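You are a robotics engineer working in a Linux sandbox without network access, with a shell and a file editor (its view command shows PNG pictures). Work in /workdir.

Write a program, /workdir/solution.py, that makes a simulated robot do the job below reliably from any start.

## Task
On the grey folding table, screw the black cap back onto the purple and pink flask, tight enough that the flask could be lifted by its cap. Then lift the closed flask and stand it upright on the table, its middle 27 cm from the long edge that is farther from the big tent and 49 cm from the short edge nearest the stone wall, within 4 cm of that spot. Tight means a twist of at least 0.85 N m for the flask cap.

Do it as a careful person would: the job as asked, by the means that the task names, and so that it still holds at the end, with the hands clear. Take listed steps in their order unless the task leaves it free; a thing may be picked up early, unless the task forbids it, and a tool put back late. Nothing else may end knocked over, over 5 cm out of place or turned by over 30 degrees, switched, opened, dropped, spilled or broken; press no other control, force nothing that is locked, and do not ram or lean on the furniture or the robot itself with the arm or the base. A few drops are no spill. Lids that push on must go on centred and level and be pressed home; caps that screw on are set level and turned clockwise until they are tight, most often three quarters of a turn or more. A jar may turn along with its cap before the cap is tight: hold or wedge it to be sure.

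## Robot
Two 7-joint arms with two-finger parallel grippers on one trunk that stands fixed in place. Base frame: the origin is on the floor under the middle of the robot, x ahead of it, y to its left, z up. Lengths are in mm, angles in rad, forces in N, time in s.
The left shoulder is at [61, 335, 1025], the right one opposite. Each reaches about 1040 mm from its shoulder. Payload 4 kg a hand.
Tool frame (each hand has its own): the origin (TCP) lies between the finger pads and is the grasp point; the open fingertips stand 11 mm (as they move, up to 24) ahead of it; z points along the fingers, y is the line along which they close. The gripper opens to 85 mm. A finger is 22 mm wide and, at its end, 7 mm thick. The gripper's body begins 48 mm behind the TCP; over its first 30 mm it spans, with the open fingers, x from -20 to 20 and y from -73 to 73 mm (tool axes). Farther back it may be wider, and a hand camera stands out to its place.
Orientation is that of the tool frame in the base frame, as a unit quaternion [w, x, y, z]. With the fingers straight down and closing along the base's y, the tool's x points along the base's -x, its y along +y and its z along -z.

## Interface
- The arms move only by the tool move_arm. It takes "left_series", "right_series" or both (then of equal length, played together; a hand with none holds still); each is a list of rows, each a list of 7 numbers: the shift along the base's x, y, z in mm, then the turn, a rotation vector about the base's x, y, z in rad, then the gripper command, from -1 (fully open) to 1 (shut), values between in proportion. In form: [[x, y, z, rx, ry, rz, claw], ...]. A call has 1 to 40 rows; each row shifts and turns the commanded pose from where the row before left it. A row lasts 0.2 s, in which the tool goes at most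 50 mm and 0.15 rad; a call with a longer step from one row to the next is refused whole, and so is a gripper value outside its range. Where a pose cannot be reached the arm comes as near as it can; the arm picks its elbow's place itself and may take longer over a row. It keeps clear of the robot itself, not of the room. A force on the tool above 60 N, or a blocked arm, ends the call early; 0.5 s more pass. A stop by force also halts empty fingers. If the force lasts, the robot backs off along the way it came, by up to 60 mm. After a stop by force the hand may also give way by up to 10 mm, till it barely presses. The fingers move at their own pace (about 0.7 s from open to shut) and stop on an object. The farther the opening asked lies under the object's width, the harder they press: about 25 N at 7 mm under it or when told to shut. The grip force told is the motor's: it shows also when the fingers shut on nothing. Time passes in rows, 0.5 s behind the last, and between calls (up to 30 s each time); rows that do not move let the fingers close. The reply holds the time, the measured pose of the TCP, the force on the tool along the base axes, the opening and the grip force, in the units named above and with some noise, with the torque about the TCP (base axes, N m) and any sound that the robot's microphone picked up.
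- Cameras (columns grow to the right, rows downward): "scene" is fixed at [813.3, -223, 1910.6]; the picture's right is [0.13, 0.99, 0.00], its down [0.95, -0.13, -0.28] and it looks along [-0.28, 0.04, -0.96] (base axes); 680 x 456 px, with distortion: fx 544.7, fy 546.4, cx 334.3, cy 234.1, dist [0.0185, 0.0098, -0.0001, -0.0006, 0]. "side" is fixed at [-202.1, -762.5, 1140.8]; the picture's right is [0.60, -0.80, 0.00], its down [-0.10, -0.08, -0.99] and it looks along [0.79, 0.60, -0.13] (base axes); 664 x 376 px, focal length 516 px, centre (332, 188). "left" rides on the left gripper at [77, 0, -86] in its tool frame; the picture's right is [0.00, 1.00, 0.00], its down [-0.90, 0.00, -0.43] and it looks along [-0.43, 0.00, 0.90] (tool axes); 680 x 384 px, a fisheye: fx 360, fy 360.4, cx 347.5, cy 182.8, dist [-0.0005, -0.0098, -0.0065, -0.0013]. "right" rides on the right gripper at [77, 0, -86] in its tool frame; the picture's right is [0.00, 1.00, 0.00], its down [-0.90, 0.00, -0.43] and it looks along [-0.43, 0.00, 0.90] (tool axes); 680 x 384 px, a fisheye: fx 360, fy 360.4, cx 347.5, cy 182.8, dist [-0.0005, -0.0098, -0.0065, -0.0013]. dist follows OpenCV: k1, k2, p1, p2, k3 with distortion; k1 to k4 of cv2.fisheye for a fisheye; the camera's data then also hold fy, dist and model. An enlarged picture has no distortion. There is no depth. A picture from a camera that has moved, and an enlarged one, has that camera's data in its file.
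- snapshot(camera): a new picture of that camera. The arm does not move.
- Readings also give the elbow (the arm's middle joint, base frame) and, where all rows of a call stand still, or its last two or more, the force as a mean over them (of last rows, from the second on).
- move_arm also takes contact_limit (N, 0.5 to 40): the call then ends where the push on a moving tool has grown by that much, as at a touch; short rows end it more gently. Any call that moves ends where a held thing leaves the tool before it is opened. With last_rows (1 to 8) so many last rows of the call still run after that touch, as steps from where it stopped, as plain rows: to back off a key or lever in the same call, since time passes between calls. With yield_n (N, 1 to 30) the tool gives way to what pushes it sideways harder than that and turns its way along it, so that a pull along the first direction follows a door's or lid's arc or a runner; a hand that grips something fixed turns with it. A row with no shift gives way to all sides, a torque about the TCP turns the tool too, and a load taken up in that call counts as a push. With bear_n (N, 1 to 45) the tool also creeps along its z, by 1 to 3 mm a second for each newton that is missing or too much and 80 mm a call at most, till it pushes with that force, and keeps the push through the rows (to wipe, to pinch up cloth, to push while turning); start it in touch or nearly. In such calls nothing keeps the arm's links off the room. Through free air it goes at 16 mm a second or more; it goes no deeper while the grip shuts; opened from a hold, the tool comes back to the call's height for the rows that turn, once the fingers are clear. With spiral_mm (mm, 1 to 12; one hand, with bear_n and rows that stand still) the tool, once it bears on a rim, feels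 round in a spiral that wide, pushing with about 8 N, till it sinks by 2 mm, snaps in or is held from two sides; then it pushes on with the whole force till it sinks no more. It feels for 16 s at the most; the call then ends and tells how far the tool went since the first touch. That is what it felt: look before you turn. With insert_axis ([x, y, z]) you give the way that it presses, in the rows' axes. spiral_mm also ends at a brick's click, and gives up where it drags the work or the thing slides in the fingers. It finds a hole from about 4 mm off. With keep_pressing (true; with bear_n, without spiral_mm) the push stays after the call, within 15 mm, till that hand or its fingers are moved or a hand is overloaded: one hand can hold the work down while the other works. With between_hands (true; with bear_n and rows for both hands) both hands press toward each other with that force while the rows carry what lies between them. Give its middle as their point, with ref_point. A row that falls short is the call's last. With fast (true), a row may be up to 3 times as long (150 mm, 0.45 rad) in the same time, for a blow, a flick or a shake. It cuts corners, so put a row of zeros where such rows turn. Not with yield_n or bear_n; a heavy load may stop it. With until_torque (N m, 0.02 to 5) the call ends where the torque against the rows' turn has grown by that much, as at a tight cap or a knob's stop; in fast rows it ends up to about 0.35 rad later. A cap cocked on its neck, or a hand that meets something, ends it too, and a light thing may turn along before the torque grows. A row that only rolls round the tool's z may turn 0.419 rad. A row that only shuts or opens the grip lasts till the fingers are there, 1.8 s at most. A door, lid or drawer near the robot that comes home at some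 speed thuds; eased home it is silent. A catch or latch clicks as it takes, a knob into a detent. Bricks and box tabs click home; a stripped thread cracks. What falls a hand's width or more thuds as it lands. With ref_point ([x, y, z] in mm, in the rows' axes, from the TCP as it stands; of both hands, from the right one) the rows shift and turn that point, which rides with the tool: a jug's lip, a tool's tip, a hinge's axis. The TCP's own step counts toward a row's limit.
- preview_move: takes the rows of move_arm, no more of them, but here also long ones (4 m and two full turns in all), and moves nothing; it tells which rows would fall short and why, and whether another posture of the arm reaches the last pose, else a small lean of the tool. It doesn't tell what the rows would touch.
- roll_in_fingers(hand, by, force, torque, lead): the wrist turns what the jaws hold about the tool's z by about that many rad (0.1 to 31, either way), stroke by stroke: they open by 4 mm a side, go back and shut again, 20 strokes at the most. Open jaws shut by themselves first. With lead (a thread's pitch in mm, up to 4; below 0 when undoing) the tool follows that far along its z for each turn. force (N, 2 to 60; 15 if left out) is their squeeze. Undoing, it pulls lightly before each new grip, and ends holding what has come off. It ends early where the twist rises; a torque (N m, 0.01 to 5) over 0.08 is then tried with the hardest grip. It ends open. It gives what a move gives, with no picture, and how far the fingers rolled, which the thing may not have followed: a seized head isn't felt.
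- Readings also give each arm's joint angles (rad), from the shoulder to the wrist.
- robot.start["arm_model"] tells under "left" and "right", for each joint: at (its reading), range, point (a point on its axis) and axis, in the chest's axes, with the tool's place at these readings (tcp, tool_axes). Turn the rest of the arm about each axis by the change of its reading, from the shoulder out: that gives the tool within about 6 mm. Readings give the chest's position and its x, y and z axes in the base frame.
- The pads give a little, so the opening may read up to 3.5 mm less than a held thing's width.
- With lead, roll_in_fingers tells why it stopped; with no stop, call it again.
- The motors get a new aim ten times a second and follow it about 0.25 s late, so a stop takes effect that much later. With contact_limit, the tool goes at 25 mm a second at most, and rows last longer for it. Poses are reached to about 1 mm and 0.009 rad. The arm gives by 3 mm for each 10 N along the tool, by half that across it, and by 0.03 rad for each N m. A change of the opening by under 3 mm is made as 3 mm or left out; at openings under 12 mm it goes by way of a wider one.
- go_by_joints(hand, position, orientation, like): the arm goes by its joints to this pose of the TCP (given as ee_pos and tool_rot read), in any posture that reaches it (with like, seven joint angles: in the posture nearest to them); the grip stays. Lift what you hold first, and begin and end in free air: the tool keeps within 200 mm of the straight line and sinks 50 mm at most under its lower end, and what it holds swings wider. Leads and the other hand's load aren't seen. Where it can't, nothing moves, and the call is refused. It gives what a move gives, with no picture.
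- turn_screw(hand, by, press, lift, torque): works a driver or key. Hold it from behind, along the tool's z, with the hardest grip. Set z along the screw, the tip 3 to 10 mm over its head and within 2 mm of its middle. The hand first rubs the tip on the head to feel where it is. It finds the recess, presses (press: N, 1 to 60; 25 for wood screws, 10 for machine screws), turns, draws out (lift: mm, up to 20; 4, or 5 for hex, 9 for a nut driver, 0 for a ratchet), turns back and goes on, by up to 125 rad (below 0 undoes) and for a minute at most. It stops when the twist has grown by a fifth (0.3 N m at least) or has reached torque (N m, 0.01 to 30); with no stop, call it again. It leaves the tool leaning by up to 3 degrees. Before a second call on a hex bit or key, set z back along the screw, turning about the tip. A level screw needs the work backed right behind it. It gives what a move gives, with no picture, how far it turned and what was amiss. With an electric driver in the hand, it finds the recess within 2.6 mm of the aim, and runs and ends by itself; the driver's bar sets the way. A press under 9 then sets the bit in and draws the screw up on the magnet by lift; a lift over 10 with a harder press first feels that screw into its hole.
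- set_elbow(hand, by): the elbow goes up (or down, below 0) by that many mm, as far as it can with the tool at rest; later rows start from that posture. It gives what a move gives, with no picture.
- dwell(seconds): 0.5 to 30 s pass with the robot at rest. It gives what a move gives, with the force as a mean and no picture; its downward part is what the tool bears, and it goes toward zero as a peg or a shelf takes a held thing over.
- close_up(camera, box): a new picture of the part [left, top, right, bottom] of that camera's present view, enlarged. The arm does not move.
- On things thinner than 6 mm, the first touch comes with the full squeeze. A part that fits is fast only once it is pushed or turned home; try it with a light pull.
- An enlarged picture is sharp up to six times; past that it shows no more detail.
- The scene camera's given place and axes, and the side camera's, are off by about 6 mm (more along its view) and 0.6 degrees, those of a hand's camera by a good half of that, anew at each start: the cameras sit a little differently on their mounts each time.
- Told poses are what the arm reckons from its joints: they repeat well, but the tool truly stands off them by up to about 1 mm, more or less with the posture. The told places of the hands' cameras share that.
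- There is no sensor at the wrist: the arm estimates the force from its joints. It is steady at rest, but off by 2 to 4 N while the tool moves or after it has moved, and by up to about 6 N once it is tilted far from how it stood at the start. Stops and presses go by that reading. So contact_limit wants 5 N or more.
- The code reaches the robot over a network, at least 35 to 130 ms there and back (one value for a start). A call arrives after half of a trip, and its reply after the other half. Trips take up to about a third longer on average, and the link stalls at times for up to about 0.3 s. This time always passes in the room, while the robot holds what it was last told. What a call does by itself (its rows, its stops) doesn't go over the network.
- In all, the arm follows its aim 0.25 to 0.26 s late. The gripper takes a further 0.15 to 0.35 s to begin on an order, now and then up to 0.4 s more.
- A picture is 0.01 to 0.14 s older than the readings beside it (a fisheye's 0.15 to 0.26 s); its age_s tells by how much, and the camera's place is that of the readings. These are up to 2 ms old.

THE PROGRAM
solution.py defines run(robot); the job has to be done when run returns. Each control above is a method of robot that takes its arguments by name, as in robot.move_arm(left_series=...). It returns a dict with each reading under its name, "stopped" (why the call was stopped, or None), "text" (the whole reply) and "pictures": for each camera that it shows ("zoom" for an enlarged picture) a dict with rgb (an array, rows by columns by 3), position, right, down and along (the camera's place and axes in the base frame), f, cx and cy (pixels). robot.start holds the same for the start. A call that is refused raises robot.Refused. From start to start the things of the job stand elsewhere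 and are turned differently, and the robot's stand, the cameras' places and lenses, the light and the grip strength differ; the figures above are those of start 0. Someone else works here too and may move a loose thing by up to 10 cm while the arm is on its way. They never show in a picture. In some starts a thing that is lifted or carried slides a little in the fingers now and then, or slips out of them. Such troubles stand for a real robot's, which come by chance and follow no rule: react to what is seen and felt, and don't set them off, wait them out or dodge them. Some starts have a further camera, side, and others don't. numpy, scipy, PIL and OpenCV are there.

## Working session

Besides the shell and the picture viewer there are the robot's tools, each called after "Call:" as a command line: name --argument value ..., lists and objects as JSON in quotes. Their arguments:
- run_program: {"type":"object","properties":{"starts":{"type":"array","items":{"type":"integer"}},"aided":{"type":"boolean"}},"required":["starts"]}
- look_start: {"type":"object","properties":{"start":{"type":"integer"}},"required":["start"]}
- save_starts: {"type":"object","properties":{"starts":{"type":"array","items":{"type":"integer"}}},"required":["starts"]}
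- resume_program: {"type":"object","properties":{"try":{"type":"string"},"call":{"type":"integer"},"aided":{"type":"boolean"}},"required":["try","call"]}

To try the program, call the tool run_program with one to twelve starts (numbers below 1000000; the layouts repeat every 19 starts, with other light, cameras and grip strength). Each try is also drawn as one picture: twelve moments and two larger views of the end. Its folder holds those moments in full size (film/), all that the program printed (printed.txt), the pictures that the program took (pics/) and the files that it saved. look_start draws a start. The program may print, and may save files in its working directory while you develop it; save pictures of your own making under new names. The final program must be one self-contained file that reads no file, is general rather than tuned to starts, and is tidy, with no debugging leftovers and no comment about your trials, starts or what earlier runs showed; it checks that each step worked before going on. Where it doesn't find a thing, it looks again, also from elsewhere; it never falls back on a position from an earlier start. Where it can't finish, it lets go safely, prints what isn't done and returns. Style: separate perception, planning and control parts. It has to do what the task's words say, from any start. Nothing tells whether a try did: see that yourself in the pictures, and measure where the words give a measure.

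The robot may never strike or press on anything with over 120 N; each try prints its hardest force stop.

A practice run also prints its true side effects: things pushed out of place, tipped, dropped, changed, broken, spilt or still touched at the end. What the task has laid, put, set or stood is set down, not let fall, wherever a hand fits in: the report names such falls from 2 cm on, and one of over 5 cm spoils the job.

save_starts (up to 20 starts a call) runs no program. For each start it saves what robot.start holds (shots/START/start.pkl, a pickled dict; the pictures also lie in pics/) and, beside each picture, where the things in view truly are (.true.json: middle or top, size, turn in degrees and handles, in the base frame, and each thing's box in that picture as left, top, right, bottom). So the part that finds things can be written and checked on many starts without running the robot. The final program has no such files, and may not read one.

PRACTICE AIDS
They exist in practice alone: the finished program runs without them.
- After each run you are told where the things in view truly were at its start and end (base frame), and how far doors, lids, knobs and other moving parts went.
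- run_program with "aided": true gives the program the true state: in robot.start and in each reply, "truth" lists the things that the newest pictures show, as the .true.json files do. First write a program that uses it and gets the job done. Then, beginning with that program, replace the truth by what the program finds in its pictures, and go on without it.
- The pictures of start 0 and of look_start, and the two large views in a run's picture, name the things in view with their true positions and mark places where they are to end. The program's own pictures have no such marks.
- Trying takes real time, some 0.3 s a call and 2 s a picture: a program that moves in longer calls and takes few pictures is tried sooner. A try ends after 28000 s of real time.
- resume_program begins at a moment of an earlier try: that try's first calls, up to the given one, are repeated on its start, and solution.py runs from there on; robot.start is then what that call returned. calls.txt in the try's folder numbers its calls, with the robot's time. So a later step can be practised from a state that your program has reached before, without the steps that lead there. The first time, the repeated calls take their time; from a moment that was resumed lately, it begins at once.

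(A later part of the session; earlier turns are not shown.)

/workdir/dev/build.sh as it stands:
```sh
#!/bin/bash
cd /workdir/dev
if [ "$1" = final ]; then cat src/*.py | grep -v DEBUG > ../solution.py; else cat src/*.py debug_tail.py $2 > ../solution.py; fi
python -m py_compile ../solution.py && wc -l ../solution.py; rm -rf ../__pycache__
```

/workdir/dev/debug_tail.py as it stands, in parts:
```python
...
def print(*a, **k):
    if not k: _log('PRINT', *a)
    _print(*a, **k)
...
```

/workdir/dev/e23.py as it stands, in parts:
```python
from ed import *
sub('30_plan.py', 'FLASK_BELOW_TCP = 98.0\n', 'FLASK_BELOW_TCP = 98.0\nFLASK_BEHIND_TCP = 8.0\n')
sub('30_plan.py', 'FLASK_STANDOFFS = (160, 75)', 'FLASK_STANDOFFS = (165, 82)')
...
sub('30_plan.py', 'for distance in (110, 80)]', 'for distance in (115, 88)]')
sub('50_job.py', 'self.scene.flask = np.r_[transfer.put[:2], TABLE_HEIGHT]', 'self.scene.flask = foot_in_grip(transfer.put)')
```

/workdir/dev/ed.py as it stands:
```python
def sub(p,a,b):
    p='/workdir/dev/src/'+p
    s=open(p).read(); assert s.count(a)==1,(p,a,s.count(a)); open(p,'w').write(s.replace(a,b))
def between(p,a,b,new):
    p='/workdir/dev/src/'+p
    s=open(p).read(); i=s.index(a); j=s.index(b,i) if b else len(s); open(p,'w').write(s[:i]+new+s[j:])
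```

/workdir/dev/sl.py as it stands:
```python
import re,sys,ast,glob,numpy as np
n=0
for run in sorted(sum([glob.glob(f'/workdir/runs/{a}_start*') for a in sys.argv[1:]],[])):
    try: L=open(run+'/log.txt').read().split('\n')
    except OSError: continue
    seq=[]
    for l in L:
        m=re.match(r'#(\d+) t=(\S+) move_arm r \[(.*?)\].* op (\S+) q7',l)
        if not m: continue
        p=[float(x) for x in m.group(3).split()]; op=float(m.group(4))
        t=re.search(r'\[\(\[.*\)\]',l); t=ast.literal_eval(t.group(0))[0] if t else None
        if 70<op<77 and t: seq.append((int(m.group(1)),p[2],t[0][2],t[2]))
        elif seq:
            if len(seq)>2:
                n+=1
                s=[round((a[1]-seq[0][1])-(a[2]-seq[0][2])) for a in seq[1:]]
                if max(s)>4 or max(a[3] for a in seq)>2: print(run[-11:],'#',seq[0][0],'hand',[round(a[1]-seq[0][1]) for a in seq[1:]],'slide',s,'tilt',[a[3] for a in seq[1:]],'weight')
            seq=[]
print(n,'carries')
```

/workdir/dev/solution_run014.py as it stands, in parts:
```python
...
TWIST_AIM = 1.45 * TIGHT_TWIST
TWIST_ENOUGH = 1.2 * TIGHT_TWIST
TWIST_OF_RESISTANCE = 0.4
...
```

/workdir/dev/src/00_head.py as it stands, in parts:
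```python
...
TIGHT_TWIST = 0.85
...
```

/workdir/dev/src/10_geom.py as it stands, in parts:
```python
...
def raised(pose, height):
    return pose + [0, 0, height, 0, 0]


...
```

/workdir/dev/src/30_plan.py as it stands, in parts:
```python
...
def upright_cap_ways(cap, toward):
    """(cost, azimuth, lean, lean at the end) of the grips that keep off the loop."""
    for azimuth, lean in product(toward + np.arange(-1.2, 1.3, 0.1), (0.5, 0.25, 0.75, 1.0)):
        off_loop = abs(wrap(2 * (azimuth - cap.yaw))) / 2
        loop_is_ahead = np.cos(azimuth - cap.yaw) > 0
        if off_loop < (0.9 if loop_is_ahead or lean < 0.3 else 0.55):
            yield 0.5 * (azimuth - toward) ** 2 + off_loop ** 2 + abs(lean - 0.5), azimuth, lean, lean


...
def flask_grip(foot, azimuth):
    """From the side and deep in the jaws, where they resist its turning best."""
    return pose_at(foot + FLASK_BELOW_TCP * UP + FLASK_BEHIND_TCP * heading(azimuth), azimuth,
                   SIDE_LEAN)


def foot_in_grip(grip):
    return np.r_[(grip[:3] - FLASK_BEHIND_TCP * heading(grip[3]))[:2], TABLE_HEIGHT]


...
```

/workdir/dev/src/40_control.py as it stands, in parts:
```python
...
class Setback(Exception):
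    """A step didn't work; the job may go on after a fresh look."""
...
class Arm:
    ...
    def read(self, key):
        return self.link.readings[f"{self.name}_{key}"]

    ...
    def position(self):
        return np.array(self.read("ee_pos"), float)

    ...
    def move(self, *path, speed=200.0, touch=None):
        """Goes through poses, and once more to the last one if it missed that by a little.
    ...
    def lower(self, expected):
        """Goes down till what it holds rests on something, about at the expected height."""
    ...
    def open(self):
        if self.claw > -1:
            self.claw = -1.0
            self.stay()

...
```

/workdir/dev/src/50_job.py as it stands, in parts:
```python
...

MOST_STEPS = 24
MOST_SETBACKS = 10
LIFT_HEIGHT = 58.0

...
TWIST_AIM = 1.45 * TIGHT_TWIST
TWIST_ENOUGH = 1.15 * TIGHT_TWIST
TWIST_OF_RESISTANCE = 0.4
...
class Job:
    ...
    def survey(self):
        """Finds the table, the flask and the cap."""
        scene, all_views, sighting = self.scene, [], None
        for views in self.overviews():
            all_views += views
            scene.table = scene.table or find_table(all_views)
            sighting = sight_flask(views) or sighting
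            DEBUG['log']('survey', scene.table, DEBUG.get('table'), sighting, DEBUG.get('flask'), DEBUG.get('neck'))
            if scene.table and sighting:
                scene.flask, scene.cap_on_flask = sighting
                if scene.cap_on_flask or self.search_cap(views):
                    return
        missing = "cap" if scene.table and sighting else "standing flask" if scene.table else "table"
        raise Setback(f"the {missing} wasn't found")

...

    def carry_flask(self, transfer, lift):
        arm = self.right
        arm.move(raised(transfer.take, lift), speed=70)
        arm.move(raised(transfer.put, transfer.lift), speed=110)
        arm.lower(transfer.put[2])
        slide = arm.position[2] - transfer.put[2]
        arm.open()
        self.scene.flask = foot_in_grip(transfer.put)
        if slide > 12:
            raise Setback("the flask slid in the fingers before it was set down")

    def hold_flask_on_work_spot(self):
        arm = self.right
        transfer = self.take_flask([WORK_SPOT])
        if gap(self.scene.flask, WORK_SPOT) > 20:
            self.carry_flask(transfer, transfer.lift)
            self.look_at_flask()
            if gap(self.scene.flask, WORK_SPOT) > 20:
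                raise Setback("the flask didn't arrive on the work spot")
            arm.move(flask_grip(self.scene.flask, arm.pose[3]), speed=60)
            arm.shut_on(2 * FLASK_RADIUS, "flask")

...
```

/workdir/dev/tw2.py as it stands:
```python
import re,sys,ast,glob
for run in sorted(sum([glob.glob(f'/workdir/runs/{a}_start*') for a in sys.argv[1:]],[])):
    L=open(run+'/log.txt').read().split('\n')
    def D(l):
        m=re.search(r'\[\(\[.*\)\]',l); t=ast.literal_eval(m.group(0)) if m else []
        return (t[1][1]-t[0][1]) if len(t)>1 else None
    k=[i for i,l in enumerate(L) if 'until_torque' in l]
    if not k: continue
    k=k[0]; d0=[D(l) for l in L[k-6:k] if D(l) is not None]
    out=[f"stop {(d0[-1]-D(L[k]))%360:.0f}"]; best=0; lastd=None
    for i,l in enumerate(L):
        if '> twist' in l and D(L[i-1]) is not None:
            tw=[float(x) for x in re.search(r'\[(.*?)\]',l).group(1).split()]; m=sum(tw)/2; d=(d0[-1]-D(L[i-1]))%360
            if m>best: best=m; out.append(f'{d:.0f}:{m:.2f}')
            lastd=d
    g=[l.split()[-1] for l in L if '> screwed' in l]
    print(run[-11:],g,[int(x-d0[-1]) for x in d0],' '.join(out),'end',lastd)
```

```bash
cd /workdir/dev; cat > e24.py <<'E'
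from ed import *
sub('30_plan.py', '''    """From the side and deep in the jaws, where they resist its turning best."""
''', '''    """The grip from the side, with the flask deep in the jaws."""
''')
sub('50_job.py', 'TWIST_ENOUGH = 1.15 * TIGHT_TWIST', 'TWIST_ENOUGH = 1.2 * TIGHT_TWIST')
between('50_job.py', '    def carry_flask(self', '    def hold_flask_on_work_spot', '''    def carry_flask(self, transfer, lift):
        """Lifts the flask, carries it low and level, and stands it down."""
        arm = self.right
        arm.move(raised(transfer.take, lift), speed=70)
        arm.lower(transfer.take[2] + transfer.lift + 5)
        height = arm.position[2] - transfer.take[2]
        if height > transfer.lift + 8:
            raise Setback("the flask slid in the fingers as it was lifted")
        arm.move(raised(transfer.put, height), speed=110)
        arm.lower(transfer.put[2])
        slide = arm.position[2] - transfer.put[2]
        arm.open()
        self.scene.flask = foot_in_grip(transfer.put)
        if slide > 12:
            raise Setback("the flask slid in the fingers before it was set down")

''')
E
python e24.py; cat > mv.py <<'E'
import re,sys,ast,glob,numpy as np
for run in sorted(sum([glob.glob(f'/workdir/runs/{a}_start*') for a in sys.argv[1:]],[])):
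    try: L=open(run+'/log.txt').read().split('\n')
    except OSError: continue
    op={'l':85,'r':85}; last=None; quiet=0
    for l in L:
        m=re.match(r'#(\d+) t=\S+ \w+ (\w) \[.* op (\S+) q7',l)
        if m: op[m.group(2)]=float(m.group(3)); quiet=quiet+1 if min(op.values())>83 else 0
        t=re.search(r'\[\(\[.*\)\]',l); t=ast.literal_eval(t.group(0)) if t else None
        if t and last and quiet>1:
            for k,(a,b) in enumerate(zip(t,last)):
                if len(t)==len(last) and np.linalg.norm(np.subtract(a[0],b[0]))>12: print(run[-11:],l.split()[0],k,b,a)
        if t: last=t
E
python mv.py 013 014 016 017 021
```

```text
021_start31 #174 0 ([795.0, 203.0, 832.0], -103.0, 7) ([784.0, 193.0, 828.0], -104.0, 0)
021_start31 #174 1 ([815.0, 217.0, 949.0], 20.0, 7) ([793.0, 196.0, 947.0], 19.0, 0)
021_start36 #205 0 ([791.0, 195.0, 833.0], 128.0, 13) ([774.0, 176.0, 828.0], 128.0, 0)
021_start36 #205 1 ([812.0, 207.0, 950.0], -70.0, 13) ([777.0, 167.0, 947.0], -71.0, 0)
```

```bash
cd /workdir/dev; ./build.sh final; awk 'length>100{print FILENAME": "FNR": "length}' ../solution.py; python - <<'E'
import ast,re
s=open('/workdir/solution.py').read(); t=ast.parse(s)
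names=set()
for n in ast.walk(t):
    if isinstance(n,(ast.FunctionDef,ast.ClassDef)): names.add(n.name)
    elif isinstance(n,ast.Name) and isinstance(n.ctx,ast.Store): names.add(n.id)
    elif isinstance(n,ast.alias): names.add(n.asname or n.name)
    elif isinstance(n,ast.arg): names.add(n.arg)
    elif isinstance(n,ast.Attribute) and isinstance(n.ctx,ast.Store): names.add(n.attr)
print([n for n in sorted(names) if len(re.findall(r'\b'+re.escape(n)+r'\b',s))<2])
E
./build.sh dev
```

```text
1439 ../solution.py
../solution.py: 706: 102
../solution.py: 1149: 101
['run']
1500 ../solution.py
```

Call:
run_program --starts '[49,50,51,52,53,54,55,56,57,58,59,60]' --aided true

```text
start 49: the program ran to its end; ended at 211 s after 121 calls; force stops 0; side effects: none; picture: runs/022_start49/film.png
truly, at the start (base frame, mm): drinking flask middle [845.0, -59.0, 828.0], turned -116.0 degrees; grey folding table top [877.0, 1.0, 720.0], turned 180.0 degrees
truly, at the end (base frame, mm): drinking flask middle [745.0, 202.0, 828.0], turned -129.0 degrees; grey folding table top [877.0, 1.0, 720.0], turned 180.0 degrees; flask cap middle [753.0, 207.0, 947.0], turned 32.0 degrees
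Done: the cap is tight and the flask stands on its spot.
clock 210.3

start 50: the program ran to its end; ended at 209 s after 115 calls; force stops 0; side effects: none; picture: runs/022_start50/film.png
truly, at the start (base frame, mm): drinking flask middle [751.0, -203.0, 828.0], turned -76.0 degrees; grey folding table top [927.0, 1.0, 720.0], turned -180.0 degrees
truly, at the end (base frame, mm): drinking flask middle [795.0, 206.0, 828.0], turned -78.0 degrees; grey folding table top [927.0, 1.0, 720.0], turned 180.0 degrees; flask cap middle [802.0, 213.0, 947.0], turned 46.0 degrees
Done: the cap is tight and the flask stands on its spot.
clock 208.5

start 51: the program ran to its end; ended at 204 s after 114 calls; force stops 0; side effects: none; picture: runs/022_start51/film.png
truly, at the start (base frame, mm): drinking flask middle [597.0, -151.0, 828.0], turned 170.0 degrees; grey folding table top [877.0, 51.0, 720.0], turned 180.0 degrees
truly, at the end (base frame, mm): drinking flask middle [753.0, 250.0, 828.0], turned 152.0 degrees; grey folding table top [877.0, 51.0, 720.0], turned 180.0 degrees; flask cap middle [761.0, 254.0, 947.0], turned 28.0 degrees
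Done: the cap is tight and the flask stands on its spot.
clock 203.8

start 52: the program ran to its end; ended at 448 s after 265 calls; force stops 0; side effects: none; picture: runs/022_start52/film.png
truly, at the start (base frame, mm): drinking flask middle [881.0, -87.0, 828.0], turned 112.0 degrees; grey folding table top [927.0, -49.0, 720.0], turned 180.0 degrees
truly, at the end (base frame, mm): drinking flask middle [797.0, 155.0, 828.0], turned 0.0 degrees; grey folding table top [927.0, -49.0, 720.0], turned 180.0 degrees; flask cap middle [800.0, 146.0, 947.0], turned -66.0 degrees
Setback: the left hand was stopped: stopped in row 13 (left hand): the held thing left the tool; the commanded pose is now the measured one.
Setback: the left hand was stopped: stopped in row 8 (left hand): the held thing left the tool; the commanded pose is now the measured one.
Setback: the flask slid in the fingers before it was set down.
Setback: the flask slid in the fingers as it was lifted.
Setback: the flask slid in the fingers before it was set down.
Done: the cap is tight and the flask stands on its spot.
clock 447.9

start 53: the program ran to its end; ended at 201 s after 114 calls; force stops 0; side effects: none; picture: runs/022_start53/film.png
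truly, at the start (base frame, mm): drinking flask middle [678.0, -155.0, 828.0], turned 79.0 degrees; grey folding table top [877.0, 1.0, 720.0], turned -180.0 degrees
truly, at the end (base frame, mm): drinking flask middle [750.0, 202.0, 828.0], turned 77.0 degrees; grey folding table top [877.0, 1.0, 720.0], turned 180.0 degrees; flask cap middle [756.0, 209.0, 947.0], turned 46.0 degrees
Done: the cap is tight and the flask stands on its spot.
clock 201.3

start 54: the program ran to its end; ended at 217 s after 127 calls; force stops 0; side effects: none; picture: runs/022_start54/film.png
truly, at the start (base frame, mm): drinking flask middle [743.0, -144.0, 828.0], turned -141.0 degrees; grey folding table top [877.0, 1.0, 720.0], turned 180.0 degrees
truly, at the end (base frame, mm): drinking flask middle [747.0, 198.0, 828.0], turned -155.0 degrees; grey folding table top [877.0, 1.0, 720.0], turned 180.0 degrees; flask cap middle [755.0, 203.0, 947.0], turned 32.0 degrees
Done: the cap is tight and the flask stands on its spot.
clock 216.4

start 55: the program ran to its end; ended at 232 s after 138 calls; force stops 0; side effects: none; picture: runs/022_start55/film.png
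truly, at the start (base frame, mm): drinking flask middle [613.0, -75.0, 828.0], turned -114.0 degrees; grey folding table top [927.0, 1.0, 720.0], turned 180.0 degrees
truly, at the end (base frame, mm): drinking flask middle [798.0, 199.0, 828.0], turned -170.0 degrees; grey folding table top [927.0, 1.0, 720.0], turned 180.0 degrees; flask cap middle [808.0, 197.0, 947.0], turned -11.0 degrees
Done: the cap is tight and the flask stands on its spot.
clock 231.7

start 56: the program ran to its end; ended at 199 s after 116 calls; force stops 0; side effects: none; picture: runs/022_start56/film.png
truly, at the start (base frame, mm): drinking flask middle [636.0, -115.0, 828.0], turned -2.0 degrees; grey folding table top [877.0, 1.0, 720.0], turned 180.0 degrees
truly, at the end (base frame, mm): drinking flask middle [751.0, 202.0, 828.0], turned -2.0 degrees; grey folding table top [877.0, 1.0, 720.0], turned 180.0 degrees; flask cap middle [757.0, 209.0, 947.0], turned 48.0 degrees
Done: the cap is tight and the flask stands on its spot.
clock 198.7

start 57: the program ran to its end; ended at 597 s after 346 calls; force stops 0; side effects: none; picture: runs/022_start57/film.png
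truly, at the start (base frame, mm): drinking flask middle [733.0, -288.0, 828.0], turned 122.0 degrees; grey folding table top [877.0, 1.0, 720.0], turned 180.0 degrees
truly, at the end (base frame, mm): drinking flask middle [749.0, 197.0, 828.0], turned 48.0 degrees; grey folding table top [877.0, 1.0, 720.0], turned 180.0 degrees; flask cap middle [757.0, 192.0, 947.0], turned -33.0 degrees
Setback: the flask slid in the fingers before it was set down.
Setback: the cap slid in the fingers and may not be level.
Setback: the left hand was stopped: stopped in row 14 (left hand): the held thing left the tool; the commanded pose is now the measured one.
Setback: the cap slid in the fingers and may not be level.
Done: the cap is tight and the flask stands on its spot.
clock 597.2

start 58: the program ran to its end; ended at 213 s after 121 calls; force stops 0; side effects: none; picture: runs/022_start58/film.png
truly, at the start (base frame, mm): drinking flask middle [600.0, -26.0, 828.0], turned -139.0 degrees; grey folding table top [927.0, 1.0, 720.0], turned 180.0 degrees
truly, at the end (base frame, mm): drinking flask middle [803.0, 202.0, 828.0], turned -156.0 degrees; grey folding table top [927.0, 1.0, 720.0], turned 180.0 degrees; flask cap middle [811.0, 207.0, 947.0], turned 27.0 degrees
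Done: the cap is tight and the flask stands on its spot.
clock 212.4

start 59: the program ran to its end; ended at 223 s after 119 calls; force stops 0; side effects: none; picture: runs/022_start59/film.png
truly, at the start (base frame, mm): drinking flask middle [732.0, -251.0, 828.0], turned -48.0 degrees; grey folding table top [877.0, 1.0, 720.0], turned 180.0 degrees
truly, at the end (base frame, mm): drinking flask middle [746.0, 206.0, 828.0], turned -53.0 degrees; grey folding table top [877.0, 1.0, 720.0], turned 180.0 degrees; flask cap middle [753.0, 213.0, 947.0], turned 42.0 degrees
Done: the cap is tight and the flask stands on its spot.
clock 222.8

start 60: the program ran to its end; ended at 262 s after 165 calls; force stops 0; side effects: none; picture: runs/022_start60/film.png
truly, at the start (base frame, mm): drinking flask middle [603.0, -163.0, 828.0], turned -167.0 degrees; grey folding table top [877.0, -49.0, 720.0], turned 180.0 degrees
truly, at the end (base frame, mm): drinking flask middle [749.0, 149.0, 828.0], turned 74.0 degrees; grey folding table top [877.0, -49.0, 720.0], turned 180.0 degrees; flask cap middle [752.0, 140.0, 947.0], turned -72.0 degrees
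Done: the cap is tight and the flask stands on its spot.
clock 261.7
```

```bash
cd /workdir/dev; python sl.py 022; python tw2.py 022 | cut -c1-160; grep "> held 2" -B3 ../runs/022_start57/log.txt | cut -c1-230; python mv.py 022; grep -h "> held 2" ../runs/02[12]*/log.txt | awk '{printf "%.1f/%.2f ", $4, $5}'
```

```text
022_start52 # 184 hand [58, 26, 27, 23, 23] slide [23, 23, 23, 22, 22] tilt [1, 1, 1, 0, 0] weight
022_start52 # 207 hand [59, 58, 58] slide [58, 57, 57] tilt [1, 0, 0] weight
022_start52 # 229 hand [57, 28, 28, 27, 27] slide [28, 28, 28, 27, 27] tilt [0, 0, 0, 0, 0] weight
022_start57 # 46 hand [24, 24, 24] slide [24, 24, 24] tilt [0, 0, 0] weight
27 carries
022_start49 ['41.9'] [0, 0, 0, 0, 0] stop 250 252:0.77 258:1.12 260:1.30 end 260.0
022_start50 ['41.4'] [0, 0, 0, 0, 0] stop 251 252:0.85 256:1.15 257:1.19 259:1.26 end 259.0
022_start51 ['36.8'] [0, 0, 0, 0, 0] stop 256 257:0.98 260:1.25 end 260.0
022_start52 ['32.7'] [0, 0, 0, 0, 0] stop 247 249:0.24 250:0.62 256:0.84 259:0.89 260:0.95 260:0.99 261:1.19 end 261.0
022_start53 ['40.3'] [0, 0, 0, 0, 0] stop 253 254:0.86 258:0.99 261:1.31 end 261.0
022_start54 ['41.8'] [0, 0, 0, 0, 0] stop 251 252:0.83 257:1.17 258:1.21 261:1.43 end 261.0
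022_start55 ['34.4'] [0, 0, 0, 0, 0] stop 249 251:0.77 257:0.92 258:0.97 259:1.02 259:1.07 end 259.0
022_start56 ['26.6'] [0, 0, 0, 0, 0] stop 252 252:0.96 256:1.05 256:1.12 257:1.27 end 257.0
022_start57 ['26.7'] [-3, 0, 0, 0, 0, 0] stop 248 252:0.49 257:0.86 261:0.92 261:0.96 261:1.25 end 261.0
022_start58 ['41.7'] [0, 0, 0, 0, 0] stop 251 253:0.85 257:1.06 260:1.23 end 260.0
022_start59 ['32.6'] [0, 0, 0, 0, 0, 0] stop 254 255:0.76 260:1.01 262:1.25 end 262.0
022_start60 ['35.7'] [0, 0, 0, 0, 0] stop 246 250:0.74 256:0.96 258:0.97 260:0.98 260:1.02 260:1.17 261:1.20 end 261.0
#84 t=142.1 move_arm l [650.8   99.7  965.7    2.21  -0.  ] F [1.2, -0.2, -0.1] Mz 0.01 op 49.6 q7 -2.457 {'contact_limit': 7} [([650.0, 100.0, 829.0], 123.0, 0), ([657.0, 91.0, 966.0], -53.0, 9)] stopped in row 7 (left hand): the
#85 t=143.9 move_arm l [650.3  100.2  965.6    2.2   -0.01] F [0.2, -1.0, -0.1] Mz -0.07 op 49.6 q7 -2.438 {'contact_limit': 12} [([650.0, 100.0, 829.0], 123.0, 0), ([657.0, 91.0, 966.0], -54.0, 9)] stopped in row 6 (left hand): t
#87 close_up left [212, 106, 482, 376] [([650.0, 100.0, 829.0], 124.0, 0), ([656.0, 92.0, 966.0], -54.0, 9)]
   > held 2 3.5999999999999375 0.4725192
--
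#214 t=353.8 move_arm l [649.2 101.8 966.9   2.2  -0. ] F [0.0, -1.2, 1.3] Mz -0.09 op 49.6 q7 -2.513 {'contact_limit': 7} [([649.0, 101.0, 828.0], 125.0, 0), ([656.0, 93.0, 966.0], -54.0, 8)] stopped in row 7 (left hand): the for
#215 t=355.5 move_arm l [649.7  101.7  966.3    2.2   -0.01] F [0.8, -0.5, 0.7] Mz -0.01 op 49.6 q7 -2.506 {'contact_limit': 12} [([649.0, 101.0, 828.0], 125.0, 0), ([656.0, 92.0, 966.0], -54.0, 7)] stopped in row 6 (left hand): t
#217 close_up left [213, 106, 481, 374] [([649.0, 101.0, 828.0], 125.0, 0), ([655.0, 93.0, 966.0], -54.0, 8)]
   > held 2 3.999999999999936 0.38430002
--
#263 t=443.4 move_arm l [648.6 102.4 960.9   2.2  -0. ] F [-1.4, -2.6, 1.5] Mz -0.18 op 49.6 q7 -2.435 {'contact_limit': 7} [([649.0, 102.0, 829.0], 126.0, 0), ([656.0, 93.0, 966.0], -54.0, 6)] stopped in row 8 (left hand): the fo
#264 t=445.2 move_arm l [648.7  102.5  960.3    2.2   -0.01] F [-0.2, -3.1, 0.6] Mz -0.13 op 49.6 q7 -2.433 {'contact_limit': 12} [([649.0, 102.0, 829.0], 126.0, 0), ([656.0, 93.0, 965.0], -54.0, 6)] stopped in row 6 (left hand): 
#266 close_up left [213, 108, 482, 378] [([649.0, 102.0, 829.0], 126.0, 0), ([656.0, 93.0, 965.0], -54.0, 7)]
   > held 2 -1.8000000000000433 0.46355993
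-0.7/0.46 -1.4/0.49 0.4/0.49 -1.4/0.43 -1.2/0.47 3.5/0.40 -0.5/0.43 -2.0/0.45 -1.7/0.48 -0.9/0.44 -1.4/0.48 -0.7/0.49 -0.9/0.48 -0.8/0.49 -0.9/0.50 -0.9/0.47 0.4/0.47 -2.8/0.46 -1.4/0.46 3.6/0.47 4.0/0.38 -1.8/0.46 -0.1/0.46 -1.5/0.45 -1.7/0.41 
```

View /workdir/runs/022_start51/film.png

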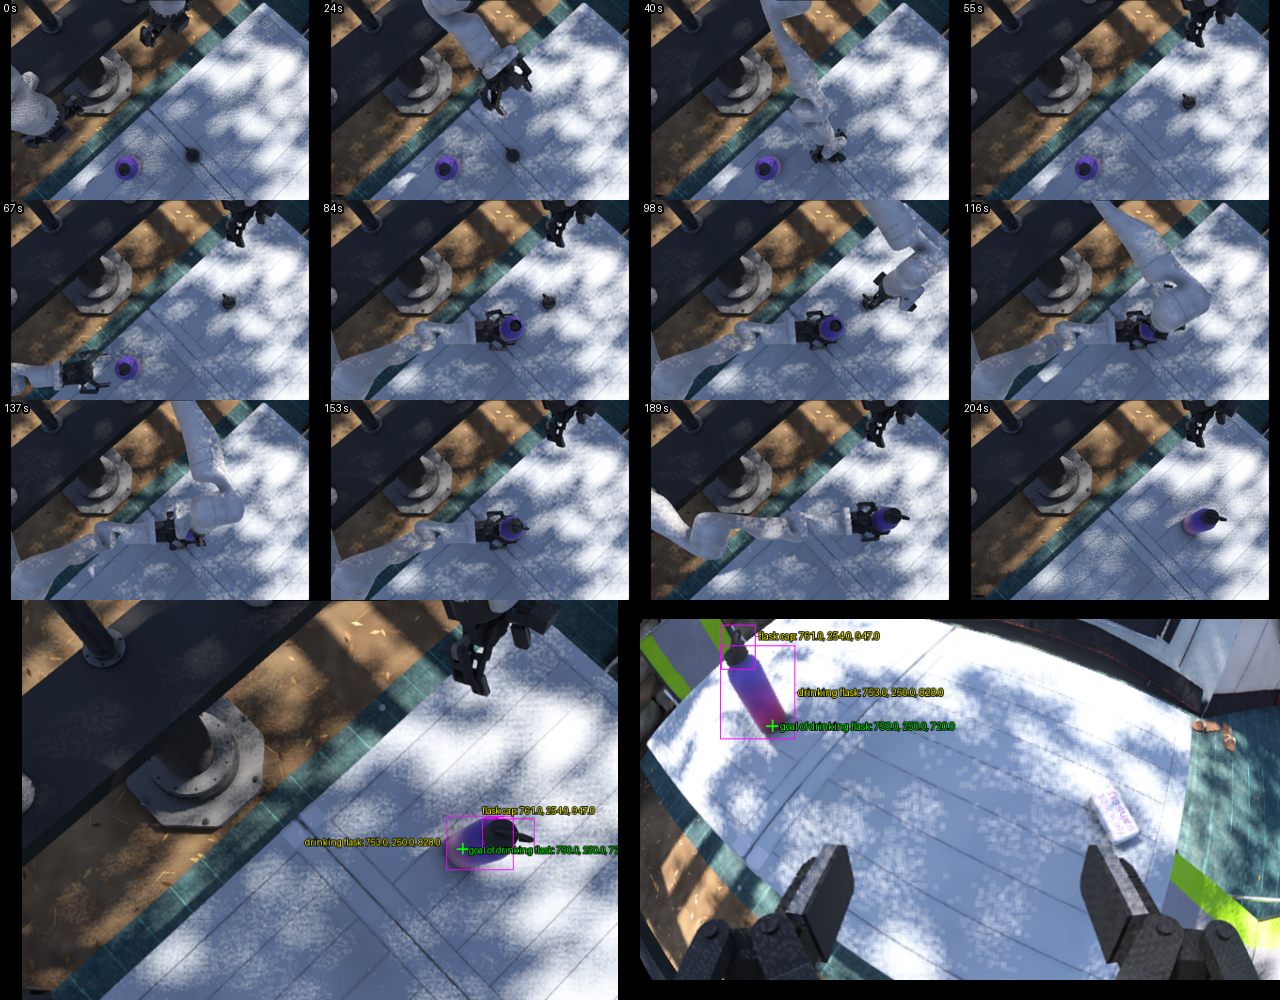

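```bash
cd /workdir/dev; cat > e25.py <<'E'
from ed import *
sub('50_job.py', 'MOST_STEPS = 24\nMOST_SETBACKS = 10\n', 'MOST_STEPS = 48\nMOST_SETBACKS = 20\n')
sub('30_plan.py', '''            yield 0.5 * (azimuth - toward) ** 2 + off_loop ** 2 + abs(lean - 0.5), azimuth, lean, lean
''', '''            cost = 0.5 * (azimuth - toward) ** 2 + off_loop ** 2 + abs(lean - 0.5)
            yield cost, azimuth, lean, lean
''')
sub('50_job.py', '''        missing = "cap" if scene.table and sighting else "standing flask" if scene.table else "table"
''', '''        missing = "table" if not scene.table else "cap" if sighting else "standing flask"
''')
E
python e25.py; ./build.sh final; awk 'length>100{print FILENAME": "FNR": "length}' ../solution.py; grep -n -i "debug\|truth\|open(\"\|_tb" ../solution.py; sed -n '/^# The job/,$p' ../solution.py | sed -n '1,135p'
```

```text
1440 ../solution.py
# The job
# ======================================================================================

MOST_STEPS = 48
MOST_SETBACKS = 20
LIFT_HEIGHT = 58.0

# Twists in N m. The aim leaves a margin for the arms' rough estimate; a weak grip may
# slip before it, and then less is enough.
TWIST_AIM = 1.45 * TIGHT_TWIST
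TWIST_ENOUGH = 1.2 * TIGHT_TWIST
TWIST_OF_RESISTANCE = 0.4
TWIST_PER_RAD = 4.5

# A cap that resists before this turn is cocked on its thread.
LEAST_TURN = 2.5


class Job:
    """Looks at the table, does the next step that it calls for, and so on to the end."""

    def __init__(self, robot):
        self.link = Link(robot)
        self.left, self.right = Arm(self.link, "left"), Arm(self.link, "right")
        self.scene = Scene()
        self.setbacks = 0
        self.turned = 0.0
        self.idle_moments = None
        self.cap_tight = False
        self.flask_set_down = False
        self.done = False

    def work(self):
        self.attempt(self.get_ready)
        for _ in range(MOST_STEPS):
            self.attempt(self.advance)
            for arm in (self.left, self.right):
                self.attempt(self.set_down, arm)
                if not self.attempt(self.withdraw, arm):
                    self.attempt(self.withdraw, arm)
            if self.done or self.setbacks >= MOST_SETBACKS:
                return

    def attempt(self, step, *arguments):
        """Tells whether a step worked. A picture that no fit can handle is a setback, too."""
        try:
            step(*arguments)
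        except (Setback, ValueError, cv2.error) as setback:
            print(f"Setback: {setback}.")
            self.setbacks += 1
            return False
        return True

    def advance(self):
        scene = self.scene
        self.survey()
        spot = scene.table.point(FROM_LONG_EDGE, FROM_SHORT_EDGE)
        if not scene.cap_on_flask:
            self.turned, self.cap_tight, self.flask_set_down = 0.0, False, False
        if self.flask_set_down and gap(scene.flask, spot) < SPOT_TOLERANCE / 2:
            self.done = True
        elif self.cap_tight:
            self.flask_set_down = False
            self.carry_flask(self.take_flask([spot]), LIFT_HEIGHT)
            self.flask_set_down = True
        elif scene.cap_on_flask or cap_is_handy(scene.cap):
            self.close_flask()
        else:
            self.bring_cap_nearer()

    def get_ready(self):
        for arm in (self.right, self.left):
            arm.take_ready_posture(LOOKOUTS[0][arm.name])

    def set_down(self, arm):
        """Lowers what a hand still holds onto the table."""
        if arm.holds(2 * FLASK_RADIUS):
            arm.lower(TABLE_HEIGHT + FLASK_BELOW_TCP)
        elif arm.holds(2 * CAP_RADIUS) and not self.scene.cap_on_flask:
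            arm.lower(cap_grip(np.zeros(3), 0, arm.pose[4])[2])

    def withdraw(self, arm):
        """Lets go and takes a hand out of the way."""
        arm.open()
        if arm.position[2] < TRAVEL_HEIGHT + 20:
            arm.move(*way_out(arm.name, arm.pose))
            arm.take_ready_posture(ASIDE[arm.name])

    # ---- Looking about

    def overviews(self):
        """Both hands' views from where they are, then from one pair of lookouts after another.

        After repeated setbacks it begins with other lookouts.
        """
        pairs = [{}, *LOOKOUTS]
        first = self.setbacks // 2 % len(pairs)
        for poses in pairs[first:] + pairs[:first]:
            for arm in (self.right, self.left):
                arm.travel(poses.get(arm.name, arm.pose))
                arm.calibrate()
            yield [self.right.look(), self.left.look()]

    def survey(self):
        """Finds the table, the flask and the cap."""
        scene, all_views, sighting = self.scene, [], None
        for views in self.overviews():
            all_views += views
            scene.table = scene.table or find_table(all_views)
            sighting = sight_flask(views) or sighting
            if scene.table and sighting:
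                scene.flask, scene.cap_on_flask = sighting
                if scene.cap_on_flask or self.search_cap(views):
                    return
        missing = "table" if not scene.table else "cap" if sighting else "standing flask"
        raise Setback(f"the {missing} wasn't found")

    def search_cap(self, views):
        scene = self.scene
        for view in views[::-1]:
            for spot in dark_spots(without_flask(view, scene.flask), scene.table)[:3]:
                close_ups = [without_flask(arm.look(spot), scene.flask)
                             for arm in (self.left, self.right)]
                scene.cap = find_cap(close_ups, spot, CLEAR_SUPPORT)
                if scene.cap:
                    return True
        return False

    def look_at_cap(self, arm):
        known = self.scene.cap
        seen = find_cap([arm.look(known.middle)], known.middle, FAINT_SUPPORT)
        if seen is None or (seen.support < CLEAR_SUPPORT and not seen.lies_like(known)):
            raise Setback("the cap isn't where it was")
        self.scene.cap = seen
```

Call:
run_program --starts '[1000,1001,1002,1003,1004,1005,1006,1007,1008,1009,1010,1011]'

```text
start 1000: the program ran to its end; ended at 237 s after 133 calls; force stops 0; side effects: none; picture: runs/023_start1000/film.png
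truly, at the start (base frame, mm): drinking flask middle [751.0, -203.0, 828.0], turned -76.0 degrees; grey folding table top [927.0, 1.0, 720.0], turned -180.0 degrees
truly, at the end (base frame, mm): drinking flask middle [800.0, 204.0, 828.0], turned -110.0 degrees; grey folding table top [927.0, 1.0, 720.0], turned -180.0 degrees; flask cap middle [809.0, 206.0, 947.0], turned 16.0 degrees
Done: the cap is tight and the flask stands on its spot.

start 1001: the program ran to its end; ended at 268 s after 172 calls; force stops 0; side effects: none; picture: runs/023_start1001/film.png
truly, at the start (base frame, mm): drinking flask middle [597.0, -151.0, 828.0], turned 170.0 degrees; grey folding table top [877.0, 51.0, 720.0], turned 180.0 degrees
truly, at the end (base frame, mm): drinking flask middle [751.0, 255.0, 828.0], turned -14.0 degrees; grey folding table top [877.0, 51.0, 720.0], turned 180.0 degrees; flask cap middle [744.0, 249.0, 947.0], turned -138.0 degrees
Done: the cap is tight and the flask stands on its spot.

start 1002: the program ran to its end; ended at 423 s after 246 calls; force stops 0; side effects: none; picture: runs/023_start1002/film.png
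truly, at the start (base frame, mm): drinking flask middle [881.0, -87.0, 828.0], turned 112.0 degrees; grey folding table top [927.0, -49.0, 720.0], turned 180.0 degrees
truly, at the end (base frame, mm): drinking flask middle [799.0, 150.0, 828.0], turned 67.0 degrees; grey folding table top [927.0, -49.0, 720.0], turned 180.0 degrees; flask cap middle [792.0, 157.0, 947.0], turned 134.0 degrees
Setback: the left hand was stopped: stopped in row 14 (left hand): the held thing left the tool; the commanded pose is now the measured one.
Done: the cap is tight and the flask stands on its spot.

start 1003: the program ran to its end; ended at 226 s after 120 calls; force stops 0; side effects: none; picture: runs/023_start1003/film.png
truly, at the start (base frame, mm): drinking flask middle [678.0, -155.0, 828.0], turned 79.0 degrees; grey folding table top [877.0, 1.0, 720.0], turned 180.0 degrees
truly, at the end (base frame, mm): drinking flask middle [744.0, 202.0, 828.0], turned 76.0 degrees; grey folding table top [877.0, 1.0, 720.0], turned 180.0 degrees; flask cap middle [751.0, 209.0, 947.0], turned 43.0 degrees
Done: the cap is tight and the flask stands on its spot.

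start 1004: the program ran to its end; ended at 338 s after 220 calls; force stops 0; side effects: none; picture: runs/023_start1004/film.png
truly, at the start (base frame, mm): drinking flask middle [743.0, -144.0, 828.0], turned -141.0 degrees; grey folding table top [877.0, 1.0, 720.0], turned -180.0 degrees
truly, at the end (base frame, mm): drinking flask middle [745.0, 207.0, 828.0], turned 20.0 degrees; grey folding table top [877.0, 1.0, 720.0], turned 180.0 degrees; flask cap middle [737.0, 203.0, 947.0], turned -152.0 degrees
Setback: the grip slips before the cap is tight.
Done: the cap is tight and the flask stands on its spot.

start 1005: the program ran to its end; ended at 318 s after 208 calls; force stops 0; side effects: none; picture: runs/023_start1005/film.png
truly, at the start (base frame, mm): drinking flask middle [613.0, -75.0, 828.0], turned -114.0 degrees; grey folding table top [927.0, 1.0, 720.0], turned 180.0 degrees
truly, at the end (base frame, mm): drinking flask middle [798.0, 198.0, 828.0], turned 73.0 degrees; grey folding table top [927.0, 1.0, 720.0], turned 180.0 degrees; flask cap middle [792.0, 190.0, 947.0], turned -126.0 degrees
Setback: the left hand was stopped: stopped in row 8 (left hand): the held thing left the tool; the commanded pose is now the measured one.
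Done: the cap is tight and the flask stands on its spot.

start 1006: the program ran to its end; ended at 291 s after 188 calls; force stops 0; side effects: none; picture: runs/023_start1006/film.png
truly, at the start (base frame, mm): drinking flask middle [636.0, -115.0, 828.0], turned -2.0 degrees; grey folding table top [877.0, 1.0, 720.0], turned 180.0 degrees
truly, at the end (base frame, mm): drinking flask middle [755.0, 199.0, 828.0], turned -71.0 degrees; grey folding table top [877.0, 1.0, 720.0], turned 180.0 degrees; flask cap middle [763.0, 195.0, 947.0], turned -23.0 degrees
Setback: the left hand was stopped: stopped in row 12 (left hand): the held thing left the tool; the commanded pose is now the measured one.
Done: the cap is tight and the flask stands on its spot.

start 1007: the program ran to its end; ended at 287 s after 177 calls; force stops 0; side effects: none; picture: runs/023_start1007/film.png
truly, at the start (base frame, mm): drinking flask middle [733.0, -288.0, 828.0], turned 122.0 degrees; grey folding table top [877.0, 1.0, 720.0], turned 180.0 degrees
truly, at the end (base frame, mm): drinking flask middle [750.0, 194.0, 828.0], turned -45.0 degrees; grey folding table top [877.0, 1.0, 720.0], turned 180.0 degrees; flask cap middle [745.0, 186.0, 947.0], turned -119.0 degrees
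Done: the cap is tight and the flask stands on its spot.

start 1008: the program ran to its end; ended at 419 s after 242 calls; force stops 0; side effects: none; picture: runs/023_start1008/film.png
truly, at the start (base frame, mm): drinking flask middle [600.0, -26.0, 828.0], turned -139.0 degrees; grey folding table top [927.0, 1.0, 720.0], turned 180.0 degrees
truly, at the end (base frame, mm): drinking flask middle [803.0, 195.0, 828.0], turned -155.0 degrees; grey folding table top [927.0, 1.0, 720.0], turned 180.0 degrees; flask cap middle [811.0, 201.0, 947.0], turned 33.0 degrees
Setback: the left hand was stopped: stopped in row 15 (left hand): the held thing left the tool; the commanded pose is now the measured one.
Setback: the left hand was stopped: stopped in row 11 (left hand): the held thing left the tool; the commanded pose is now the measured one.
Done: the cap is tight and the flask stands on its spot.

start 1009: the program ran to its end; ended at 214 s after 118 calls; force stops 0; side effects: none; picture: runs/023_start1009/film.png
truly, at the start (base frame, mm): drinking flask middle [732.0, -251.0, 828.0], turned -48.0 degrees; grey folding table top [877.0, 1.0, 720.0], turned 180.0 degrees
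truly, at the end (base frame, mm): drinking flask middle [749.0, 210.0, 828.0], turned -52.0 degrees; grey folding table top [877.0, 1.0, 720.0], turned 180.0 degrees; flask cap middle [756.0, 217.0, 947.0], turned 45.0 degrees
Done: the cap is tight and the flask stands on its spot.

start 1010: the program ran to its end; ended at 267 s after 159 calls; force stops 0; side effects: none; picture: runs/023_start1010/film.png
truly, at the start (base frame, mm): drinking flask middle [603.0, -163.0, 828.0], turned -167.0 degrees; grey folding table top [877.0, -49.0, 720.0], turned -180.0 degrees
truly, at the end (base frame, mm): drinking flask middle [748.0, 146.0, 828.0], turned 129.0 degrees; grey folding table top [877.0, -49.0, 720.0], turned 180.0 degrees; flask cap middle [757.0, 143.0, 947.0], turned -20.0 degrees
Setback: the left hand was stopped: stopped in row 15 (left hand): the held thing left the tool; the commanded pose is now the measured one.
Setback: the flask slid in the fingers before it was set down.
Done: the cap is tight and the flask stands on its spot.

start 1011: the program ran to its end; ended at 233 s after 138 calls; force stops 0; side effects: none; picture: runs/023_start1011/film.png
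truly, at the start (base frame, mm): drinking flask middle [558.0, -87.0, 828.0], turned 127.0 degrees; grey folding table top [877.0, -49.0, 720.0], turned 180.0 degrees
truly, at the end (base frame, mm): drinking flask middle [749.0, 150.0, 828.0], turned 100.0 degrees; grey folding table top [877.0, -49.0, 720.0], turned 180.0 degrees; flask cap middle [758.0, 152.0, 947.0], turned 12.0 degrees
Done: the cap is tight and the flask stands on its spot.
```

```bash
cd /workdir; cp solution.py dev/solution_run023.py; for s in 22 36 38; do grep "until_torque" runs/021_start$s/log.txt | head -1 | cut -c1-100; done; cat > solution.py <<'E'
import numpy as np
def run(robot):
    def moments():
        r = robot.dwell(seconds=0.5)
        return np.array([r['left_moment'][2], -r['right_moment'][2]]), r
    def angles(r):
        y = [t['yaw'] for t in r.get('truth', []) if 'flask' in t['name']]
        return y, y and (y[1] - y[0]) % 360
    robot.move_arm(left_series=[[0,0,0,0,0,0,-1]]*2)
    r = robot.move_arm(right_series=[[0,0,0,0,0,0,1]]*2, bear_n=10, insert_axis=[0, 0, -1], keep_pressing=True)
    print('press', r['right_force'], r['right_ee_pos'], r['stopped'])
    r = robot.move_arm(left_series=[[0,0,0,0,0,0,1]]*2)
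    base, _ = moments()
    print(angles(r))
    for k in range(13):
        r = robot.move_arm(left_series=[[0,0,0,0,0,-0.09,1]])
        m, r2 = moments()
        print((m - base).round(2), round((m - base).mean(), 2), *angles(r), r2['right_force'][2], r2['right_ee_pos'][2])
E
```

```text
#81 t=153.9 move_arm l [649.8  101.8  943.5   -2.15   0.  ] F [-1.1, -0.8, 2.4] Mz -0.34 op 49.6 q7 
#127 t=225.9 move_arm l [647.2   93.4  944.5   -2.21   0.  ] F [-2.0, -0.2, 0.8] Mz -0.22 op 49.6 q7
#80 t=156.8 move_arm l [650.   100.9  943.9   -2.11   0.  ] F [-0.7, 2.5, 2.5] Mz -0.33 op 49.6 q7 1
```

Call:
resume_program --try "021_start22" --call 81 --aided true

```text
start 22: the program ran to its end; ended at 186 s after 30 calls; force stops 0; side effects: flask is still touched; flask/cap is still touched; picture: runs/024_start22/film.png
truly, at the start (base frame, mm): drinking flask middle [603.0, -163.0, 828.0], turned -167.0 degrees; grey folding table top [877.0, -49.0, 720.0], turned 180.0 degrees
truly, at the end (base frame, mm): drinking flask middle [649.0, 101.0, 829.0], turned 138.0 degrees; grey folding table top [877.0, -49.0, 720.0], turned 180.0 degrees; flask cap middle [658.0, 101.0, 947.0], turned -6.0 degrees; grey folding table middle [877.0, -49.0, 359.0], turned 180.0 degrees
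press [0.9, 0.9, 8.9] [654.5, 107.2, 817.9] None
([-169.0, 56.0], 225.0)
[0.46 0.83] 0.64 [-171.0, 51.0] 222.0 10.2 817.7
[0.31 0.48] 0.4 [-177.0, 46.0] 223.0 9.2 816.8
[0.55 0.89] 0.72 [179.0, 41.0] 222.0 10.1 816.1
[0.84 1.24] 1.04 [177.0, 37.0] 220.0 10.0 815.8
[0.79 1.28] 1.03 [176.0, 33.0] 217.0 9.5 815.7
[0.82 1.16] 0.99 [173.0, 29.0] 216.0 9.3 815.3
[0.72 0.91] 0.82 [168.0, 24.0] 216.0 9.9 814.5
[0.45 0.73] 0.59 [162.0, 18.0] 216.0 10.1 813.5
[0.23 0.47] 0.35 [157.0, 13.0] 216.0 9.9 812.5
[0.33 0.84] 0.59 [152.0, 8.0] 216.0 9.4 811.8
[0.87 1.3 ] 1.08 [148.0, 4.0] 216.0 9.2 810.8
[0.87 1.07] 0.97 [143.0, -1.0] 216.0 10.3 809.8
[0.33 0.8 ] 0.57 [138.0, -6.0] 216.0 9.9 809.0
```

Call:
resume_program --try "021_start36" --call 127 --aided true

```text
start 36: the program ran to its end; ended at 255 s after 30 calls; force stops 0; side effects: flask is still touched; flask/cap is still touched; picture: runs/025_start36/film.png
truly, at the start (base frame, mm): drinking flask middle [613.0, -75.0, 828.0], turned -114.0 degrees; grey folding table top [927.0, 1.0, 720.0], turned 180.0 degrees
truly, at the end (base frame, mm): drinking flask middle [646.0, 93.0, 828.0], turned -173.0 degrees; grey folding table top [927.0, 1.0, 720.0], turned 180.0 degrees; flask cap middle [656.0, 91.0, 947.0], turned -11.0 degrees; grey folding table middle [927.0, 1.0, 359.0], turned 180.0 degrees
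press [-4.3, -0.5, 8.5] [649.0, 97.6, 817.6] None
([-111.0, 54.0], 165.0)
[0.71 0.77] 0.74 [-115.0, 50.0] 165.0 8.9 816.3
[0.42 0.22] 0.32 [-121.0, 44.0] 165.0 10.2 814.3
[ 0.12 -0.13] -0.01 [-127.0, 38.0] 165.0 9.6 811.0
[0.66 0.49] 0.57 [-131.0, 34.0] 165.0 9.0 809.7
[0.64 0.29] 0.46 [-134.0, 30.0] 164.0 10.1 808.3
[0.73 0.16] 0.44 [-139.0, 25.0] 164.0 9.4 806.1
[ 0.46 -0.13] 0.16 [-144.0, 19.0] 163.0 9.7 803.8
[ 0.37 -0.1 ] 0.14 [-150.0, 14.0] 164.0 8.5 802.0
[ 0.21 -0.33] -0.06 [-155.0, 8.0] 163.0 5.9 800.5
[0.77 0.44] 0.6 [-159.0, 4.0] 163.0 4.7 799.7
[0.73 0.47] 0.6 [-162.0, 0.0] 162.0 3.4 799.1
[0.68 0.39] 0.54 [-167.0, -6.0] 161.0 2.0 798.3
[0.41 0.21] 0.31 [-173.0, -11.0] 162.0 1.7 797.5
```

Call:
resume_program --try "021_start38" --call 80 --aided true

```text
start 38: the program ran to its end; ended at 188 s after 30 calls; force stops 0; side effects: flask is still touched; flask/cap is still touched; picture: runs/026_start38/film.png
truly, at the start (base frame, mm): drinking flask middle [733.0, -288.0, 828.0], turned 122.0 degrees; grey folding table top [877.0, 1.0, 720.0], turned 180.0 degrees
truly, at the end (base frame, mm): drinking flask middle [649.0, 99.0, 829.0], turned 97.0 degrees; grey folding table top [877.0, 1.0, 720.0], turned 180.0 degrees; flask cap middle [657.0, 103.0, 948.0], turned 21.0 degrees; grey folding table middle [877.0, 1.0, 359.0], turned 180.0 degrees
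press [2.1, -2.8, 8.8] [653.9, 105.7, 818.0] None
([124.0, 59.0], 295.0)
[0.43 0.65] 0.54 [123.0, 55.0] 292.0 10.4 817.9
[0.71 1.01] 0.86 [121.0, 50.0] 289.0 10.1 817.8
[0.39 0.69] 0.54 [116.0, 44.0] 288.0 10.0 817.0
[0.46 0.52] 0.49 [111.0, 39.0] 288.0 9.0 815.8
[0.15 0.25] 0.2 [105.0, 34.0] 289.0 9.6 815.1
[0.49 0.78] 0.64 [101.0, 29.0] 288.0 9.5 814.1
[0.9  1.09] 1.0 [99.0, 26.0] 287.0 10.0 814.0
[1.09 1.25] 1.17 [99.0, 23.0] 284.0 9.3 813.9
[0.98 1.19] 1.08 [98.0, 22.0] 284.0 9.6 813.9
[0.7  0.87] 0.78 [98.0, 22.0] 284.0 9.3 813.8
[1.01 1.21] 1.11 [98.0, 22.0] 284.0 8.6 813.9
[0.64 1.  ] 0.82 [98.0, 22.0] 284.0 9.0 813.8
[1.12 1.29] 1.2 [97.0, 21.0] 284.0 8.8 813.7
```

```bash
cd /workdir; cp dev/solution_run023.py solution.py; python - <<'E'
import re,ast
for s in (22,36,38):
    L=open(f'runs/021_start{s}/log.txt').read().split('\n'); out=[]
    for i,l in enumerate(L):
        if '> twist' in l:
            t=ast.literal_eval(re.search(r'\[\(\[.*\)\]',L[i-1]).group(0)); m=[float(x) for x in re.search(r'\[(.*?)\]',l).group(1).split()]
            out.append(f'{sum(m)/2:.2f}:{(t[1][1]-t[0][1])%360:.0f}')
    print(s,' '.join(out))
E
```

```text
22 0.59:221 0.10:221 0.80:221 0.95:217 0.79:217 0.60:216 0.33:217 0.71:217 0.85:216 0.65:216 0.14:216 0.45:216 0.75:216 0.28:216 0.18:216 0.19:216 0.55:216 0.41:216 0.20:216 0.25:216 0.69:215 0.43:216 0.06:216 0.74:216 0.48:215 0.23:215 0.18:216 0.69:215 0.64:215 0.29:216 0.06:215 0.17:216
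36 0.78:164 0.39:164 0.09:164 0.98:164 0.82:162 0.60:163 -0.06:162 0.34:163 0.67:162 0.42:162 0.22:162 0.71:162 1.01:162 0.91:162 0.69:162 0.41:162 0.87:161 0.90:162 0.69:161 0.36:162 0.48:162 0.93:161 0.94:161
38 0.54:292 0.84:287 0.68:285 0.33:285 0.10:286 0.78:285 0.67:285 0.46:285 0.31:285 0.99:284 1.02:285
```

```bash
cd /workdir; cmp solution.py runs/023_start1000/solution.py && echo same; cat dev/src/*.py | grep -v DEBUG | cmp - solution.py && echo same_as_src; wc -l solution.py; grep -n -i "debug\|truth\|import " solution.py
```

```text
same
same_as_src
1440 solution.py
6:from copy import copy
7:from dataclasses import dataclass, replace
8:from itertools import islice, product
10:import cv2
11:import numpy as np
12:from scipy.ndimage import map_coordinates
13:from scipy.optimize import least_squares, minimize
14:from scipy.spatial.transform import Rotation
```

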